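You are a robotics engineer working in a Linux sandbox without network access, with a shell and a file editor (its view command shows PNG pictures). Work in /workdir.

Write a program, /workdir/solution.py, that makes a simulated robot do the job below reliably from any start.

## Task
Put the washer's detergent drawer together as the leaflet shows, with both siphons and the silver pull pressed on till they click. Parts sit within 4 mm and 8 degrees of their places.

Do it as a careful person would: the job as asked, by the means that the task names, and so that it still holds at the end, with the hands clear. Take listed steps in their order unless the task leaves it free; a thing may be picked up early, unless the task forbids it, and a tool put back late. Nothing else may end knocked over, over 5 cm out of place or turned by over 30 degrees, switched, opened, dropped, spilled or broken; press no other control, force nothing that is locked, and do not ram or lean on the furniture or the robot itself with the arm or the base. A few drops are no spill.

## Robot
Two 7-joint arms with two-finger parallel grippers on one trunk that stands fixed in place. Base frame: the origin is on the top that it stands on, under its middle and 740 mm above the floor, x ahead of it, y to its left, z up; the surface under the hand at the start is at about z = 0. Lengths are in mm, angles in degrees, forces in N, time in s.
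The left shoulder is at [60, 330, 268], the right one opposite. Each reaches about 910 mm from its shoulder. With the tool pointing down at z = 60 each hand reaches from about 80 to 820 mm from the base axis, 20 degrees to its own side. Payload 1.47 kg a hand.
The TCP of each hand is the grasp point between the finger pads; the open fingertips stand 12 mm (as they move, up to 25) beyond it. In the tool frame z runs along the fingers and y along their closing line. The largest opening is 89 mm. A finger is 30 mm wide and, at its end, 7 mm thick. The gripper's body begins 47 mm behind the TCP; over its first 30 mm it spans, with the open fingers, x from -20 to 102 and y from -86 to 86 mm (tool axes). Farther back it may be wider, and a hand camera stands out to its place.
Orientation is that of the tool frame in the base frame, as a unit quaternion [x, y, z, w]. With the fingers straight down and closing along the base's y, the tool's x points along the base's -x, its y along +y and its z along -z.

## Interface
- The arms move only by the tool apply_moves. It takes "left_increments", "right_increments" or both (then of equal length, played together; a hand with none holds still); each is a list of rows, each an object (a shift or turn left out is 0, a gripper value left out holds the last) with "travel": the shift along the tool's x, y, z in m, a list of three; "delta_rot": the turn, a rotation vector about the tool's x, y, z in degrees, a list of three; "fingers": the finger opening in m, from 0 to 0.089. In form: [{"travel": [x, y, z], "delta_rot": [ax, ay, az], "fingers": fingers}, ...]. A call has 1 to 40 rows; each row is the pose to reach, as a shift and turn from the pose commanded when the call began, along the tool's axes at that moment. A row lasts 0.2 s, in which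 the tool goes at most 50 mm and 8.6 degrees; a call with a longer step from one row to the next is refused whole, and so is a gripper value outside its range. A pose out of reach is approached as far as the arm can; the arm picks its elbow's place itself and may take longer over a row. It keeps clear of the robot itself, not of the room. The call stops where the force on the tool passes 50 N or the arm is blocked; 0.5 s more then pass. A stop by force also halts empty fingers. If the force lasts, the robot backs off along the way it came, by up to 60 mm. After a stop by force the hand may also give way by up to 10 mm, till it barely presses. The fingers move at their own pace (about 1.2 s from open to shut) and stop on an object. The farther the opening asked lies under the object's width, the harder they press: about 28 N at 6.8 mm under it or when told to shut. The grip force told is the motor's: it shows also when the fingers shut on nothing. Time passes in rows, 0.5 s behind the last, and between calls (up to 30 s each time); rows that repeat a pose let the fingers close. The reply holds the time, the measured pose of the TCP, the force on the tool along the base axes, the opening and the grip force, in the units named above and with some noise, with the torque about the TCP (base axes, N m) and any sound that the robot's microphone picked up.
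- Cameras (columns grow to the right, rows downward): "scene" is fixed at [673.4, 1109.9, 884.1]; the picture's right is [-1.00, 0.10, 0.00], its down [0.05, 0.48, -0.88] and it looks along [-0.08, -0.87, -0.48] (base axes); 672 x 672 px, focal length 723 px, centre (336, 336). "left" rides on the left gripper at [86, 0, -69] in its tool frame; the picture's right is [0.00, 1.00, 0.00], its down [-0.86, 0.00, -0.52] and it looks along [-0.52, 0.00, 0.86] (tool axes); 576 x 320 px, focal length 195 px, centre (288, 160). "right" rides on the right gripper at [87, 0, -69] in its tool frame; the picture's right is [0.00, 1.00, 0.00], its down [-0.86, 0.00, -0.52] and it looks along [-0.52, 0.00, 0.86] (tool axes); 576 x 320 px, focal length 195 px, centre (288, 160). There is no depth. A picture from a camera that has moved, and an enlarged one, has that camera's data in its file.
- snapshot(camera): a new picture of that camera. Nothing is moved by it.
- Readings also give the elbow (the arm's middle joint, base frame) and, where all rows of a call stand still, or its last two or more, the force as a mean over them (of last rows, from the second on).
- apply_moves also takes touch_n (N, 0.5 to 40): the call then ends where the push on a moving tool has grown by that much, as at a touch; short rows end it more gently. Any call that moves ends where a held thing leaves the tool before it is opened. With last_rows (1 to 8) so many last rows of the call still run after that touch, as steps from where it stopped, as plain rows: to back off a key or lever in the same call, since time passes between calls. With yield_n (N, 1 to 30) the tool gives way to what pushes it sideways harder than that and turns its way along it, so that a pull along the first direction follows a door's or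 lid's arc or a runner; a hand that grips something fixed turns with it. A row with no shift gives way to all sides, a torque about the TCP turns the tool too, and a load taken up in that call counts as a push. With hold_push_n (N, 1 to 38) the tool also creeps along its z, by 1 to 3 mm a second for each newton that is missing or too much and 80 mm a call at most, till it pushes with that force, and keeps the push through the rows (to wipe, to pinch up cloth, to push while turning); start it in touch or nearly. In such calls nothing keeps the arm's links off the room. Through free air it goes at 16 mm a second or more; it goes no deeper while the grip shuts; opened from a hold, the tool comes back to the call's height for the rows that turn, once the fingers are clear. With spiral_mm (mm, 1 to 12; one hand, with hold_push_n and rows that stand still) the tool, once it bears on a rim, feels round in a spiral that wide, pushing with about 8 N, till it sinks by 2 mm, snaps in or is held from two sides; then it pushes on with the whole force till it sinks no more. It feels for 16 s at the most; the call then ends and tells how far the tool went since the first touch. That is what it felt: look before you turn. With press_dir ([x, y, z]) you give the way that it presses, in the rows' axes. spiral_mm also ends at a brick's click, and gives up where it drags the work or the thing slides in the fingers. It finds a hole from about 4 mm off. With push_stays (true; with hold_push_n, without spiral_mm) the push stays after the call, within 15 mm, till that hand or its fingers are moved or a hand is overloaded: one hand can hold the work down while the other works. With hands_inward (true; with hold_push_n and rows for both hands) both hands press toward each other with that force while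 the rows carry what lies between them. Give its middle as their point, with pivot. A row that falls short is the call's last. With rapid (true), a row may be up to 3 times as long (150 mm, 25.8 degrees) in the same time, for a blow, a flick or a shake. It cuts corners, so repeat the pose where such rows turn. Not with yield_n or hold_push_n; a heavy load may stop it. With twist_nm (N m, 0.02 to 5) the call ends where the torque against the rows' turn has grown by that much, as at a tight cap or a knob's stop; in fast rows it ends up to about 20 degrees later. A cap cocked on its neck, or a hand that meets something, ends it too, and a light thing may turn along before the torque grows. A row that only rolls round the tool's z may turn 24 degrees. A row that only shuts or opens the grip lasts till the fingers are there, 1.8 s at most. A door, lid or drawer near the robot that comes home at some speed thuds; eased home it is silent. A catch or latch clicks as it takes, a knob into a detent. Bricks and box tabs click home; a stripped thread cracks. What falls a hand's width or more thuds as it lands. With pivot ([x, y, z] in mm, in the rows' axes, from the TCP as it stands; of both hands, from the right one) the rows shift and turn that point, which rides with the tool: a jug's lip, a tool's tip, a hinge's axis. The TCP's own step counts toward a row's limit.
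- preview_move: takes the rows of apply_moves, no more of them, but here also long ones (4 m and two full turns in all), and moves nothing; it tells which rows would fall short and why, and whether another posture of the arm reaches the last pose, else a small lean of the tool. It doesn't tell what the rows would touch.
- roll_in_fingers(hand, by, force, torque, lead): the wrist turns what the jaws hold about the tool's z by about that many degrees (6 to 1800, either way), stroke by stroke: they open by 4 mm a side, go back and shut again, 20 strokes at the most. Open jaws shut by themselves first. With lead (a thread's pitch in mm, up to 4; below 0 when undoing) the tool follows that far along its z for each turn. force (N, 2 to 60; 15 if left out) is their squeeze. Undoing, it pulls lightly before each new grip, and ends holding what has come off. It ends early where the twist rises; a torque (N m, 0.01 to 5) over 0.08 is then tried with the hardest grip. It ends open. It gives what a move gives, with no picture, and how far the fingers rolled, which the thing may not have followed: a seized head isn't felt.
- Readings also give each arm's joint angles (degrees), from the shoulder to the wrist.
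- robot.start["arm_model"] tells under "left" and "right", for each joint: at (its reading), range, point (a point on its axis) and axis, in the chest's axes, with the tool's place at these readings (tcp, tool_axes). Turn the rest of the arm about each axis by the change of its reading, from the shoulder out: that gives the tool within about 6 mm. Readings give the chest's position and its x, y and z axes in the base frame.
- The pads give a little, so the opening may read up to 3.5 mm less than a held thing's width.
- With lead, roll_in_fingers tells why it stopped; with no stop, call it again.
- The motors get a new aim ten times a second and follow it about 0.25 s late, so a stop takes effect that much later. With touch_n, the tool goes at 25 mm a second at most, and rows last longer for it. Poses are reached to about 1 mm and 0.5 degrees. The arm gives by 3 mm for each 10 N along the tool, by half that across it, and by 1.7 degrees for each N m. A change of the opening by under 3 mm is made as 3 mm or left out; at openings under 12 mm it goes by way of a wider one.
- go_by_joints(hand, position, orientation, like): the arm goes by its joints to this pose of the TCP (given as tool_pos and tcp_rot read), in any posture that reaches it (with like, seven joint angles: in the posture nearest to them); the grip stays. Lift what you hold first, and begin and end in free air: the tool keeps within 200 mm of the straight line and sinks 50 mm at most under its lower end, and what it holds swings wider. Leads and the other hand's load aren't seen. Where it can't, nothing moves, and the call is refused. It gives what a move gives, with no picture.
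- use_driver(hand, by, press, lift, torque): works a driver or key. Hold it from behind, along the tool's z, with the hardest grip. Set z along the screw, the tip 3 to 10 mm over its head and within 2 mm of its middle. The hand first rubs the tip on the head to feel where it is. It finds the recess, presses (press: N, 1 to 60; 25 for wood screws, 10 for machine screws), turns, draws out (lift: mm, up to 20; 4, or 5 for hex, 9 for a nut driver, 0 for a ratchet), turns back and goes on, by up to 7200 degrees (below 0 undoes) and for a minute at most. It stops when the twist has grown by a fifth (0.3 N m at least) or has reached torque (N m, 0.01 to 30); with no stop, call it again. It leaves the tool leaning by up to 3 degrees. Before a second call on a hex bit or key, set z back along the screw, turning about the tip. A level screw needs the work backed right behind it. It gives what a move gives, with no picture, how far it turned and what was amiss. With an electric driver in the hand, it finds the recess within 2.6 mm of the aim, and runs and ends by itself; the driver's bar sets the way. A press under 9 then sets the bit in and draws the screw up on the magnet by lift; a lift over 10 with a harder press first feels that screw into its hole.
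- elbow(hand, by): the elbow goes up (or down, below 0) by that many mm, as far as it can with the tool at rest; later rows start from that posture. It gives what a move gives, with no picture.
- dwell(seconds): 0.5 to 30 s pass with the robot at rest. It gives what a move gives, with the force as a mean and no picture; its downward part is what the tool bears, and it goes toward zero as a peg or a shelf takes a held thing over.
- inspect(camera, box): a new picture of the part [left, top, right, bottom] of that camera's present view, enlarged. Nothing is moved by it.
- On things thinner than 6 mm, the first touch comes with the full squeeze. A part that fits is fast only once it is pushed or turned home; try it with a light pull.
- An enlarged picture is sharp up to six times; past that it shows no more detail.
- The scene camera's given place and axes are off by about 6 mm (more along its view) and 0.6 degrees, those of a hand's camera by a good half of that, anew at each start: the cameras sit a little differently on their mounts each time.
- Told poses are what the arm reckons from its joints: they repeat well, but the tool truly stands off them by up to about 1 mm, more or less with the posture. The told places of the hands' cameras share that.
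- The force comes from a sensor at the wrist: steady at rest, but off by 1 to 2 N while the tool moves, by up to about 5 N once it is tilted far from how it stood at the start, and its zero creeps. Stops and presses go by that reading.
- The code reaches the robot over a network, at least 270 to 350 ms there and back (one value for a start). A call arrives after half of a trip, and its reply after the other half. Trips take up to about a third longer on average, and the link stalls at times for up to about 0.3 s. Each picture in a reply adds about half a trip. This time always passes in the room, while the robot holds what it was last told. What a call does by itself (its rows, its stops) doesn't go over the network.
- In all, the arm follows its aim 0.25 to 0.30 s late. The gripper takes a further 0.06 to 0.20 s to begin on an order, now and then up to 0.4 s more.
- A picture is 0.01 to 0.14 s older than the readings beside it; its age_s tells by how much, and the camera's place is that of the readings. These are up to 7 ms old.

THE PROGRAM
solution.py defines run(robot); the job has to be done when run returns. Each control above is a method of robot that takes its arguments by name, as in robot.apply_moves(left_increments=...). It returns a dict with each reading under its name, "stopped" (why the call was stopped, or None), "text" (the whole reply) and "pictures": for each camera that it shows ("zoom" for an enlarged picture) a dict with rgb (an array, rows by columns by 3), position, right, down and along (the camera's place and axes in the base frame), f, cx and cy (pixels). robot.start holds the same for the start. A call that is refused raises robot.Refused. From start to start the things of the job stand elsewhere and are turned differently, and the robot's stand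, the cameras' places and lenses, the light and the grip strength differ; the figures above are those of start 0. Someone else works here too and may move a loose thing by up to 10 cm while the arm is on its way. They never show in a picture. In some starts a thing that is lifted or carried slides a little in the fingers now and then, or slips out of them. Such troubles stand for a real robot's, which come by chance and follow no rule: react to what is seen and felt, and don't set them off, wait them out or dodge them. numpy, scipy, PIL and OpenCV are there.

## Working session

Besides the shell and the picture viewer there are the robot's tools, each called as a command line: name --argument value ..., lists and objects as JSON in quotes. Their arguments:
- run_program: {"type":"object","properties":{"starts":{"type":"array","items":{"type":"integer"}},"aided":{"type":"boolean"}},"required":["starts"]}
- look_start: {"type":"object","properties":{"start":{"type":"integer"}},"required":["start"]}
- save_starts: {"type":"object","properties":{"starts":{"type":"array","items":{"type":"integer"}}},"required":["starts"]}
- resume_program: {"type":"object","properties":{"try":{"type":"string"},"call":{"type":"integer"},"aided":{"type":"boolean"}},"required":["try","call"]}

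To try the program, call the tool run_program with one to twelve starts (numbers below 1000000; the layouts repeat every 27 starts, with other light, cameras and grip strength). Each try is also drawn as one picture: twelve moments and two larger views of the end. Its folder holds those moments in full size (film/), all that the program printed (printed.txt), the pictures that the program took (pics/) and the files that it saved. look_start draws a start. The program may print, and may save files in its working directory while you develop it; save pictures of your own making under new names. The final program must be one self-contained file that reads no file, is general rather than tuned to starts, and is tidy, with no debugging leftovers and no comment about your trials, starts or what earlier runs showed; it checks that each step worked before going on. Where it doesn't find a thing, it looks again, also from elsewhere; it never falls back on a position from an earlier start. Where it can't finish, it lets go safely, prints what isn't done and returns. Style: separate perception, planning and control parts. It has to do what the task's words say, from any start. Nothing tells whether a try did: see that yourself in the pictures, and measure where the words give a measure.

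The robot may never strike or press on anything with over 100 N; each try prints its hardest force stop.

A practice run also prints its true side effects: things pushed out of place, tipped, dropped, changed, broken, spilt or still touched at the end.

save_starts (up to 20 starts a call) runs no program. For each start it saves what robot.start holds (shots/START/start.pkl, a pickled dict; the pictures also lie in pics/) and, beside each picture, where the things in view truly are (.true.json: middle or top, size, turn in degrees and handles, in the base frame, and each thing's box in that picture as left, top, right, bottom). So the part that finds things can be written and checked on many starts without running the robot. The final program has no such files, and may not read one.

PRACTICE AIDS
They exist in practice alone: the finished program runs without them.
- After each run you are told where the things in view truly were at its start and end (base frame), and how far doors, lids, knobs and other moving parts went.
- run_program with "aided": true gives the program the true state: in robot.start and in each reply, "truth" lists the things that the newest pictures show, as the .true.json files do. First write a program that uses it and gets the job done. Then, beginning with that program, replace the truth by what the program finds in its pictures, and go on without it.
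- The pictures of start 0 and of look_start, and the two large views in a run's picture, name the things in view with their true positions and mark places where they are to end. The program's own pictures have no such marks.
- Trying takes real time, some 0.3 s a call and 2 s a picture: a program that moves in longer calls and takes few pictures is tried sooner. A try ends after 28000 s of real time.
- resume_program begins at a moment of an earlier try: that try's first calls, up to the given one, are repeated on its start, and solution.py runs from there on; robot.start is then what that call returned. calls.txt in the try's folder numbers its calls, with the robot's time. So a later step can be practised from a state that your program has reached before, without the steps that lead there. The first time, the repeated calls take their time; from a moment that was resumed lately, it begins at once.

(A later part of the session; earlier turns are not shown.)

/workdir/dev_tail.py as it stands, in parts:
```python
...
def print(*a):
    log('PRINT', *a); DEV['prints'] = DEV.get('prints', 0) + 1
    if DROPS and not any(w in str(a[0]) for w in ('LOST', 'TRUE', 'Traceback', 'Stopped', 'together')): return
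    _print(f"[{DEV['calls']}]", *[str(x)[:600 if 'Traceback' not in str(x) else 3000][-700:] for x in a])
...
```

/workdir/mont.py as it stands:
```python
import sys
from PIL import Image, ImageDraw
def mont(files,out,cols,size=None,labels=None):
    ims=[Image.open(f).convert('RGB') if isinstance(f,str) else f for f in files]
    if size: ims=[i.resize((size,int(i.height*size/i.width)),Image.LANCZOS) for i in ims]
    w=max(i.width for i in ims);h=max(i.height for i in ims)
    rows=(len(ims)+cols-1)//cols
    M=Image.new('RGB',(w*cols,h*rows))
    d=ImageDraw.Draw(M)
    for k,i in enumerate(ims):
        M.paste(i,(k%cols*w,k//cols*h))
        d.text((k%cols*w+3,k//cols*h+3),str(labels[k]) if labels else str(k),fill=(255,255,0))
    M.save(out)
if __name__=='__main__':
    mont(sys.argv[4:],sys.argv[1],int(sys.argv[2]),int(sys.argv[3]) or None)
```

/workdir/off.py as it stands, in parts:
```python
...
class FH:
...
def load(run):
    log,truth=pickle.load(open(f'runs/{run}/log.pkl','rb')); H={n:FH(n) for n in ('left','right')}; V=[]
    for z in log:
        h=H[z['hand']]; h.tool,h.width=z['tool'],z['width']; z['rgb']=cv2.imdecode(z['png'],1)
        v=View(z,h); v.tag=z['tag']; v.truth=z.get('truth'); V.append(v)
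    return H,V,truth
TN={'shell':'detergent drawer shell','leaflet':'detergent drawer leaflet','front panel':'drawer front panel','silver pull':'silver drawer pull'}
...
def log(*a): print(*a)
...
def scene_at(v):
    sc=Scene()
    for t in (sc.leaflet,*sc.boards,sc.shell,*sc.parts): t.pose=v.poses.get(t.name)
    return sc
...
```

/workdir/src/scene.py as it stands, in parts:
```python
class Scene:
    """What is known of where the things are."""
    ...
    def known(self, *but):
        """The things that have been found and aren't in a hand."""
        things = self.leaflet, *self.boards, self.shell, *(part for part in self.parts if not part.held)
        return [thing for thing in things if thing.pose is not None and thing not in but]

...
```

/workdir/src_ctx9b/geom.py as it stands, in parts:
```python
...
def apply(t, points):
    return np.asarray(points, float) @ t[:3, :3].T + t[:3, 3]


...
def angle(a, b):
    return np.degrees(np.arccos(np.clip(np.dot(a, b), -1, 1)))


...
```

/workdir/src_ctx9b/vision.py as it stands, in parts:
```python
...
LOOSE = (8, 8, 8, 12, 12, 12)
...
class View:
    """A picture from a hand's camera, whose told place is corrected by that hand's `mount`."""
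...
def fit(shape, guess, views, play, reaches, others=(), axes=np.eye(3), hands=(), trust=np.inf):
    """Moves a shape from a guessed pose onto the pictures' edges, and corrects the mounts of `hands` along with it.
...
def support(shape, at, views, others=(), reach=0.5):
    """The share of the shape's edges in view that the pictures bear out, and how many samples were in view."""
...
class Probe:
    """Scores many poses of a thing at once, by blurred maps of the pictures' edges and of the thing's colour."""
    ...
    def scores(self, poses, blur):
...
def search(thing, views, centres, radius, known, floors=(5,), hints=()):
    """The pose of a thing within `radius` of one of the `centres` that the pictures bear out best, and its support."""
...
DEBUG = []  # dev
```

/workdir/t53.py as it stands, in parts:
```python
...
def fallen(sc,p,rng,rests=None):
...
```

View /workdir/pics/m1.png

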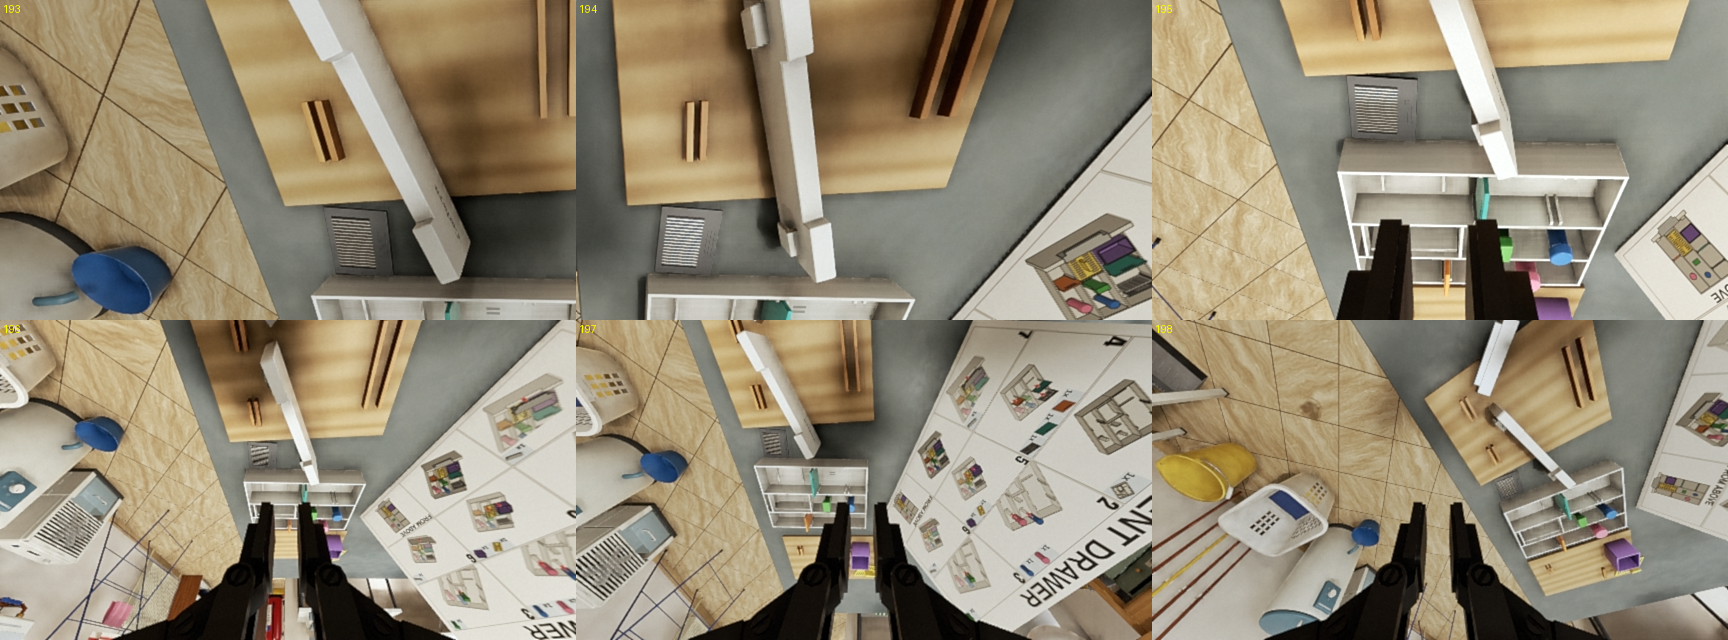

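View /workdir/pics/m.png

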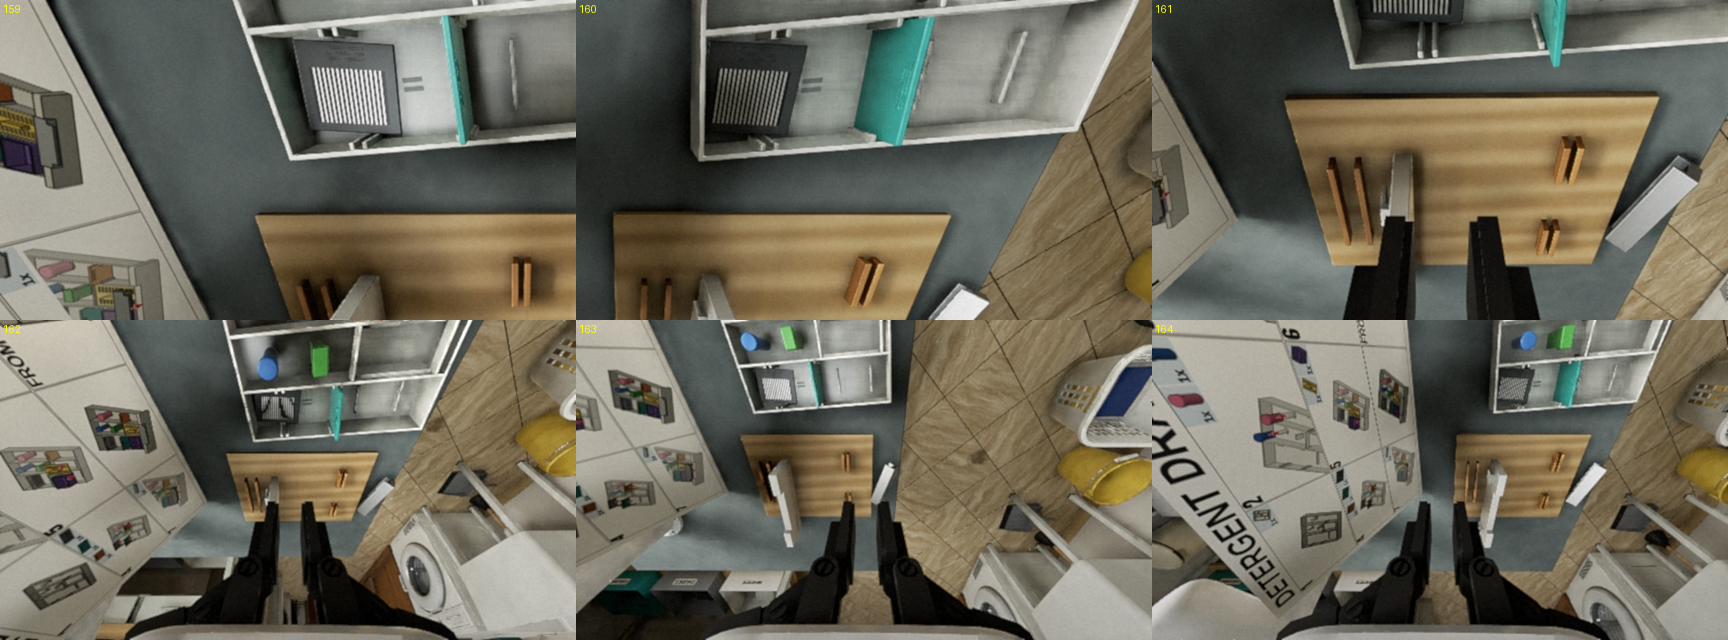

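```bash
cd /workdir && export OMP_NUM_THREADS=1 OPENBLAS_NUM_THREADS=1 && sed -n 1,94p src/parts.py; cat t24b.py | head -40
```

```text
# ======================================================================================================================
# The things of the job
# ======================================================================================================================
SIDES = (-1, 1)
BOARD_TOP = 8
TABLE_MIDDLE = np.array([450, 0, 0])


def _both(low, high):
    return (low, high), (-low, -high)


def _tube(outer, inner, zs, bevel):
    """The four walls of a rectangular tube, given by its outer and inner half sizes."""
    return ([Box((-outer[0], outer[0]), ys, zs, bevel) for ys in _both(inner[1], outer[1])]
            + [Box(xs, (-inner[1], inner[1]), zs, bevel) for xs in _both(inner[0], outer[0])])


def _shell():
    """Its frame: x across the lanes, y from the front wall to the posts, z up from its underside."""
    solids = _tube((85, 115), (82, 112), (0, 40), 0.3) + [Box((-82, 82), (-112, 112), (0, 4))]
    solids += [Box((x, x + 3), (-112, 112), (3, 40)) for x in (-18, 35)]
    for y, walls in ((70, (-82, -22)), (2, (-82, -22)), (-25, (38, 78))):
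        solids += [Box((x, x + 4), (y + s * 2.6, y + s * 5.6), (3, 38), 0.5) for x in walls for s in SIDES]
    solids += [Box((-15, 35), (y - 1.5, y + 1.5), (27, 40), 0.5) for y in (-102.8, -13.2)]
    solids += [Box((x, x + 4), (-101.3, -14.7), (3, 33)) for x in (-15, 31)]
    solids += [Box((-70, -30), (y - 1.5, y + 1.5), (3, 12), 0.5) for y in (-85.3, -30.7)]
    for x, y, r in ((10, 78, 5), (60, 55, 7)):
        solids += [Rod(x, y, r, (8, 35), 1.5), Rod(x, y, r + 3.5, (3, 8))]
    return Shape(solids + [Box((3, 17), (23, 27), (3, 32), 0.8)], pale=True)


def _board(half_width, rails):
    """A wooden board with rails, each given as middle, half length, half thickness and top."""
    return Shape([Box((-half_width, half_width), (-130, 130), (0, BOARD_TOP))]
                 + [Box((x - a, x + a), (y - b, y + b), (BOARD_TOP, top)) for x, y, a, b, top in rails], 6.0)


def _leaflet():
    sheet = Box((-210, 210), (0, 3), (0, 301), at=pose((0, -98, 4), turn(X, -30)))
    return Shape([sheet, Box((-210, 210), (-95, 96), (0, 2))], 8.0)


def _siphon(radius):
    return Shape([Rod(0, 0, radius, (0, 38), 0.2), Rod(0, 0, radius + 1.8, (38, 48), 1.2)], 2.0)


def _flap(half_width):
    return Shape([Box((-half_width, half_width), (-1.9, 1.9), (0, 53.6), 0.8)], 2.5)


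def _sieve():
    frame = [Box(xs, (-1.9, 1.9), (0, 53.6), 0.6) for xs in _both(24, 31)]
    frame += [Box((-25, 25), (-1.9, 1.9), zs, 0.6) for zs in ((0, 4.5), (38, 53.6))]
    return Shape(frame + [Box((-25, 25), (-0.5, 0.5), (4, 39))], 2.5)


def _catch():
    return Shape(_tube((10.6, 5.75), (7.6, 2.75), (0, 36), 0.3) + [Box((-13, 13), (-8, 8), (36, 48), 1.4)], 2.0)


def _cup():
    return Shape(_tube((30.5, 25), (27.5, 22), (4, 48), (1, 1, 4.3)) + [Box((-30.5, 30.5), (-25, 25), (0, 9), 4.3)])


def _cover():
    return Shape([Box((-24.3, 24.3), (-42.5, 42.5), (0, 4)), Box((-3, 3), (-16, 16), (4, 22), 1.0)], 2.5)


def _panel():
    """Its back face lies in y = 0, with the hooks behind it."""
    solids = [Box((-95, 95), (-14, 0), (0, 58), 1.0)]
    solids += [Box(xs, (-14, 0), (55, 70), 1.0) for xs in _both(50.2, 95)]
    for xs in _both(61, 81):
        solids += [Box(xs, (0, 7.7), (40, 45), 0.5), Box(xs, (4.2, 7.7), (20, 41), 0.5)]
    return Shape(solids, pale=True)


def _pull():
    """A channel that opens downward, with its lip toward -y."""
    legs = [Box((-49, 49), ys, (0, 12)) for ys in _both(7.8, 10.8)]
    return Shape(legs + [Box((-49, 49), (-10.8, 10.8), (10, 22), 1.5), Box((-40, 40), (-20.8, -9), (17, 22), 1.5)], 2.5)


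@dataclass(eq=False)
class Pinch:
    """Two opposite faces to hold a part by: a spot midway between them, their normal and their distance."""
    spot: tuple
    axis: np.ndarray
    width: float
    cost: float = 0.0
    depths: tuple = (2, 4, 6)  # how far the fingertips may go past the spot
import sys
src=open('off.py').read()
exec(src.replace("src/",sys.argv[1]+"/"))
for run in sorted(glob.glob('runs/017_start*'))[int(sys.argv[2])::2]:
    V=load2(run[5:]); k=[i for i,v in enumerate(V) if v and 'gel cup' in v.poses][0]
    views=[v for v in V[9:k] if v and v.f<300 and 'leaflet' in v.poses]
    for v in views:
        w=[w for w in V[k:] if w.hand.name==v.hand.name][0]; v.hand.mount,v.hand.white=w.hand.mount,w.hand.white
    sc=scene_at(V[k]); out=[]; t0=time.time()
    for p in sc.parts: p.pose=None
    for p in sorted(sc.parts,key=lambda p:(p.colour in COLOURLESS,p.colour!="white")):
        at,sh=search(p,views,p.board.middle,240,sc.known(),(4,)); p.pose=at
        d=np.linalg.norm(p.middle-V[k].truth[tn(p)]['centre']); dt=abs(angle(at[:3,2],Z)-V[k].truth[tn(p)]['tilt'])
        out.append(f"{p.colour[:3]}{sh:.2f}"+(f"!{d:.0f}/{dt:.0f}" if d>5 or dt>10 else ''))
    print(run[9:],*out,round(time.time()-t0),flush=True)
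```

```bash
cd /workdir && export OMP_NUM_THREADS=1 OPENBLAS_NUM_THREADS=1 && cat > t57.py <<'E'
"""collects searches for fallen parts (with the pose that was finally found) into sets/fallen.pkl"""
exec(open('off.py').read())
import re
cases=[]
for r in sorted(glob.glob('runs/01[89]_start*')+glob.glob('runs/02[1-9]_start*')):
    if not os.path.exists(r+'/log.pkl'): continue
    txt=open(r+'/log.txt').read()
    evs=list(re.finditer(r'\[(\d+) v(\d+) \d+s\] PRINT The ([a-z ]+): (the \w+ was .*left the tool|it is no longer in the fingers|dev drop)',txt))
    if not evs: continue
    L,T=pickle.load(open(r+'/log.pkl','rb'))
    for m in evs:
        name=m[3]; rest=txt[m.end():]; plan=re.search(r'v(\d+) \d+s\] (plan|DRAG|CHECK|glance|PRINT The [a-z ]+: it can)',rest)
        if not plan: continue
        good=L[int(plan[1])]; at=good['poses'].get(name); tr=good['truth'].get(TN.get(name,name)); p=next(p for p in Scene().parts if p.name==name)
        if at is None or not tr or np.linalg.norm(apply(at,p.shape.middle)-tr['centre'])>4 or abs(angle(at[:3,2],Z)-tr['tilt'])>8: continue
        last=int(m[2])
        for f in list(re.finditer(r'v(\d+) \d+s\] find '+name+r' (\d+) ([-\d.]+) .*?\|T d=\[(.*?)\]',rest[:plan.start()]))[:4]:
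            k,rad=int(f[1]),int(f[2]); ids=list(range(max(last+1,k-2) if rad<200 else last+1,k+1)); last=k
            if ids and rad<300: cases.append(dict(run=r[5:],name=name,rad=rad,share=float(f[3]),err=np.linalg.norm(np.array(f[4].split(),float)),views=[L[i] for i in ids],ids=ids,true=at))
pickle.dump(cases,open('sets/fallen.pkl','wb'))
tab=collections.defaultdict(list)
for c in cases:
    p=next(p for p in Scene().parts if p.name==c['name']); d=np.linalg.norm((apply(c['views'][-1]['poses'][c['name']],p.shape.middle)-apply(c['true'],p.shape.middle))[:2])
    if d<c['rad'] or c['rad']>200: tab[c['name'],c['rad']].append('+' if c['err']<6 else '-')
for k in sorted(tab): print(k,''.join(tab[k]))
E
timeout 580 python t57.py; ls -la sets/fallen.pkl
```

```text
('blue siphon', 38) +++++++++++++
('blue siphon', 170) +
('dark sieve', 38) ++++++++++-+
('dark sieve', 170) ----
('dark sieve', 280) +---
('front panel', 38) ++++++
('gel cup', 38) +++++++++++
('gel cup', 170) ++
('orange flap', 38) ++++++++++++++++
('orange flap', 170) +++++
('pink siphon', 38) ++++++++++++
('pink siphon', 170) ++
('release catch', 38) ++++++++++++
('release catch', 170) +++++
('silver pull', 38) ++++++++++
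('silver pull', 170) ++-
('slotted cover', 38) +++++++++++
('teal flap', 38) ++++++++++++++
('teal flap', 170) +
-rw-r--r-- 1 agent agent 170040815 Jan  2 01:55 sets/fallen.pkl
```

```bash
cd /workdir && export OMP_NUM_THREADS=1 OPENBLAS_NUM_THREADS=1 && cat > t58.py <<'E'
"""t58.py name rads [half]: searches of sets/fallen.pkl again"""
exec(open('off.py').read())
def build(c):
    V=[]
    for z in c['views']:
        h=FH(z['hand']); h.tool,h.width,h.mount,h.white=z['tool'],z['width'],z['mount'],z['white']; z['rgb']=cv2.imdecode(z['png'],1); v=View(z,h); v.poses=z['poses']; V.append(v)
    sc=scene_at(V[-1]); p=next(p for p in sc.parts if p.name==c['name']); p.tried=[np.eye(4)]
    return V,sc,p
if __name__=='__main__':
  cases=[c for c in pickle.load(open('sets/fallen.pkl','rb')) if sys.argv[1] in c['name'] and str(c['rad']) in sys.argv[2].split(',')]
  for c in cases[int(sys.argv[3])::2] if len(sys.argv)>3 else cases:
    V,sc,p=build(c); tm=apply(c['true'],p.shape.middle); rad=c['rad']; centre=p.middle if rad<200 else [t.middle for t in (*sc.boards,sc.shell)]
    if rad<200 and np.linalg.norm((tm-p.middle)[:2])>rad: continue
    t0=time.time(); at,sh=search(p,V,centre,rad,sc.known(p),(4,40) if rad<200 else (4,),[p.pose]); t1=time.time()-t0
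    pr=Probe(p,V,sc.known(p)); tt=fit(p.shape,c['true'],V,LOOSE,(1,0.7,0.5),sc.known(p)); s,n=support(p.shape,tt,V,sc.known(p))
    err=np.linalg.norm(apply(at,p.shape.middle)-tm); blur=float(np.clip(p.shape.radius/7,4,14))
    print(c['run'],c['name'],rad,c['ids'][0],'OK ' if err<6 else 'BAD',f"share {sh:.2f} rank {DEBUG[0][0]:.2f} tilt {angle(at[:3,2],Z):.0f} probe {pr.scores(at[None],1.5)[0]:.2f}/{pr.scores(at[None],blur)[0]:.2f} | true tilt {angle(tt[:3,2],Z):.0f} z {tm[2]:.0f} share {s:.2f} n {n:.0f} probe {pr.scores(tt[None],1.5)[0]:.2f}/{pr.scores(tt[None],blur)[0]:.2f} rank {(s+pr.scores(tt[None],1.5)[0])*(n+1)**.1:.2f} {t1:.0f}s",flush=True)
E
(timeout 570 python t58.py sieve 38,170,280 0 > o1.txt 2>&1 &); timeout 570 python t58.py sieve 38,170,280 1 > o2.txt 2>&1; sleep 5; cat o1.txt o2.txt | sort
```

```text
019_start10 dark sieve 170 200 BAD share 0.40 rank 1.51 tilt 5 probe 0.31/0.40 | true tilt 4 z 33 share 0.56 n 383 probe 0.30/0.39 rank 1.57 3s
019_start10 dark sieve 280 206 OK  share 0.61 rank 1.86 tilt 4 probe 0.27/0.39 | true tilt 4 z 33 share 0.61 n 566 probe 0.27/0.39 rank 1.65 9s
019_start24 dark sieve 38 143 OK  share 0.77 rank 2.40 tilt 4 probe 0.48/0.50 | true tilt 4 z 34 share 0.77 n 292 probe 0.48/0.50 rank 2.19 3s
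019_start4 dark sieve 38 218 OK  share 0.61 rank 1.90 tilt 91 probe 0.40/0.36 | true tilt 91 z 9 share 0.61 n 367 probe 0.40/0.36 rank 1.82 3s
019_start7 dark sieve 38 248 OK  share 0.67 rank 2.10 tilt 92 probe 0.44/0.35 | true tilt 90 z 10 share 0.70 n 340 probe 0.43/0.38 rank 2.01 3s
022_start21 dark sieve 38 116 OK  share 0.84 rank 2.58 tilt 0 probe 0.48/0.49 | true tilt 0 z 34 share 0.85 n 344 probe 0.47/0.45 rank 2.36 3s
025_start47 dark sieve 38 120 OK  share 0.74 rank 2.43 tilt 1 probe 0.50/0.55 | true tilt 1 z 33 share 0.74 n 346 probe 0.50/0.55 rank 2.22 3s
026_start27 dark sieve 170 162 BAD share 0.72 rank 2.06 tilt 67 probe 0.48/0.61 | true tilt 68 z 11 share 0.47 n 400 probe 0.36/0.40 rank 1.50 2s
026_start27 dark sieve 280 168 OK  share 0.50 rank 1.53 tilt 83 probe 0.26/0.31 | true tilt 74 z 11 share 0.52 n 981 probe 0.26/0.31 rank 1.55 9s
026_start29 dark sieve 38 279 OK  share 0.72 rank 2.14 tilt 1 probe 0.17/0.18 | true tilt 1 z 31 share 0.72 n 345 probe 0.17/0.18 rank 1.59 3s
026_start32 dark sieve 38 157 OK  share 0.69 rank 1.93 tilt 91 probe 0.35/0.32 | true tilt 91 z 10 share 0.69 n 296 probe 0.35/0.32 rank 1.84 3s
026_start33 dark sieve 38 169 OK  share 0.83 rank 2.45 tilt 3 probe 0.45/0.46 | true tilt 3 z 34 share 0.83 n 287 probe 0.45/0.46 rank 2.25 3s
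026_start36 dark sieve 38 176 OK  share 0.82 rank 2.57 tilt 0 probe 0.50/0.48 | true tilt 0 z 35 share 0.82 n 345 probe 0.49/0.48 rank 2.36 3s
026_start36 dark sieve 38 185 OK  share 0.76 rank 2.31 tilt 1 probe 0.24/0.36 | true tilt 1 z 30 share 0.77 n 266 probe 0.24/0.36 rank 1.77 3s
026_start41 dark sieve 170 196 BAD share 0.71 rank 1.89 tilt 5 probe 0.42/0.52 | true tilt 92 z 3 share 0.39 n 407 probe 0.18/0.21 rank 1.03 2s
026_start41 dark sieve 280 202 BAD share 0.28 rank 1.28 tilt 2 probe 0.26/0.33 | true tilt 90 z 3 share 0.46 n 504 probe 0.13/0.16 rank 1.11 8s
026_start44 dark sieve 170 162 BAD share 0.53 rank 1.74 tilt 19 probe 0.41/0.51 | true tilt 89 z 6 share 0.62 n 290 probe 0.26/0.30 rank 1.56 2s
026_start44 dark sieve 280 168 BAD share 0.41 rank 1.28 tilt 1 probe -0.01/-0.03 | true tilt 89 z 6 share 0.54 n 497 probe 0.13/0.18 rank 1.25 9s
026_start44 dark sieve 38 159 BAD share 0.53 rank 1.75 tilt 2 probe 0.14/0.17 | true tilt 89 z 6 share 0.64 n 300 probe 0.28/0.21 rank 1.64 3s
026_start46 dark sieve 38 177 OK  share 0.68 rank 2.17 tilt 91 probe 0.48/0.43 | true tilt 91 z 9 share 0.68 n 363 probe 0.48/0.43 rank 2.09 3s
```

```bash
cd /workdir && ls && wc -l src/*.py && cat build.py && diff -r src src_ctx9b
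```

```text
base.py
build.py
cadfit.py
cal13.pkl
cal8.pkl
cal8b.pkl
cal9.pkl
collect_tail.py
dev.py
dev_tail.py
e1.py
e2.py
e3.py
e4.py
e5.py
e6.py
e7.py
e8.py
ed.py
mkset.py
mont.py
o1.txt
o2.txt
odd.sh
off.py
pics
poses13_0.pkl
poses13_17.pkl
poses13_2.pkl
poses13_20.pkl
runs
seg.sh
sets
shots
show.sh
solution.py
src
src_ctx3
src_ctx4
src_ctx5
src_ctx6
src_ctx7a
src_ctx8a
src_ctx9a
src_ctx9b
start0
t1.py
t10.py
t11.py
t12.py
t13.py
t14.py
t15.py
t16.py
t17.py
t18.py
t19.py
t2.py
t20.py
t21.py
t22.py
t23.py
t24.py
t24b.py
t25.py
t26.py
t27.py
t28.py
t29.py
t3.py
t30.py
t31.py
t32.py
t33.py
t34.py
t35.py
t36.py
t37.py
t38.py
t39.py
t4.py
t40.py
t41.py
t42.py
t43.py
t44.py
t45.py
t46.py
t47.py
t48.py
t49.py
t5.py
t50.py
t51.py
t52.py
t53.py
t54.py
t55.py
t56.py
t57.py
t58.py
t6.py
t7.py
t8.py
t9.py
tab.py
tr.py
v1.py
v2.py
   208 src/geom.py
   398 src/grasp.py
   202 src/hand.py
   319 src/job.py
    88 src/kin.py
   216 src/look.py
   259 src/parts.py
   175 src/room.py
   109 src/scene.py
   478 src/vision.py
  2452 total
"""build.py final | dev [stop_at] [state.pkl]"""
import os,sys,base64,re,zlib
src=''.join(open(f'/workdir/src/{f}.py').read() for f in 'geom parts vision scene kin room grasp hand look job'.split())
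if sys.argv[1]=='final':
    src=''.join(l for l in src.splitlines(True) if not l.rstrip().endswith('# dev')).replace(' as e:',':')
else:
    stop=sys.argv[2] if len(sys.argv)>2 and sys.argv[2]!='-' else ''
    res=base64.b64encode(zlib.compress(open(sys.argv[3],'rb').read())).decode() if len(sys.argv)>3 else ''
    src+=open('/workdir/dev_tail.py').read().replace("pickle.loads(__import__('base64').b64decode(RESUME))","pickle.loads(__import__('zlib').decompress(__import__('base64').b64decode(RESUME)))")+f'STOP_AT={stop!r}\nRESUME={res!r}\nDROPS={os.environ.get("DROPS","")!r}\nSEED={os.environ.get("SEED",0)}\n'
    if os.environ.get('DROPS'): src=src.replace('for _ in range(20):','for _ in range(11):').replace('or 6 in setbacks','or 3 in setbacks').replace('        for _ in range(3):\n            for part in parts','        for _ in range(1):\n            for part in parts')
compile(src,'solution.py','exec'); open('/workdir/solution.py','w').write(src); print(len(src.splitlines()),'lines')
diff -r src/job.py src_ctx9b/job.py
39c39
<             lookout.locate(scene.shell, hand)
---
>             lookout.locate(scene.shell)
diff -r src/look.py src_ctx9b/look.py
120c120
<     def locate(self, thing, looker=None):
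---
>     def locate(self, thing):
133c133
<                 hand = looker if looker and not attempt else self.arms.nearest(thing.middle)
---
>                 hand = self.arms.nearest(thing.middle)
195,204c195,203
<         scene, shell, view = self.scene, self.scene.shell, hand.picture(target, 105)
<         at, share = refit(shell.shape, shell.pose, view, (3, 3, 0.4, 0.1, 0.1, 0.7), scene.known(shell), reach=6)
<         log("follow shell", share, twist_between(shell.pose, at), truth(shell, at))  # dev
<         if share > 0.35 and base is not shell:
<             scene.put(shell, at)
<             at, share = fit_hung(base, view, scene.known(base))
<             log("follow", base.name, share, twist_between(base.pose, at), truth(base, at))  # dev
<         if share > 0.35:
<             scene.put(base, at)
<         return share > 0.35
---
>         shell, view = self.scene.shell, hand.picture(target, 105)
>         steps = (shell, (3, 3, 0.4, 0.1, 0.1, 0.7), 6, 0.35), (base, (1, 1, 0.4, 0.1, 0.1, 0.5), 2, 0.3)
>         for thing, play, reach, enough in steps[:1 + (base is not shell)]:
>             at, share = refit(thing.shape, thing.pose, view, play, self.scene.known(thing), reach=reach)
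>             log("follow", thing.name, share, twist_between(thing.pose, at), truth(thing, at))  # dev
>             if share < enough:
>                 return False
>             self.scene.put(thing, at)
>         return True
diff -r src/scene.py src_ctx9b/scene.py
49,59d48
< def fit_hung(part, view, others):
<     """The pose of a part that hangs on the shell with some play; with its support."""
<     results = []
<     for shift in itertools.product((0, -2.5, 2.5), (0, -1.5, 1.5, -3, 3), (0,)):
<         at, share = refit(part.shape, part.pose @ pose(shift), view, (1, 1, 0.4, 0.1, 0.1, 0.5), others)
<         results.append((share - gap(at, part.pose)[0] / 25, at, share))
<         if results[0][2] > 0.5:
<             break
<     return max(results, key=lambda result: result[0])[1:]
< 
< 
```

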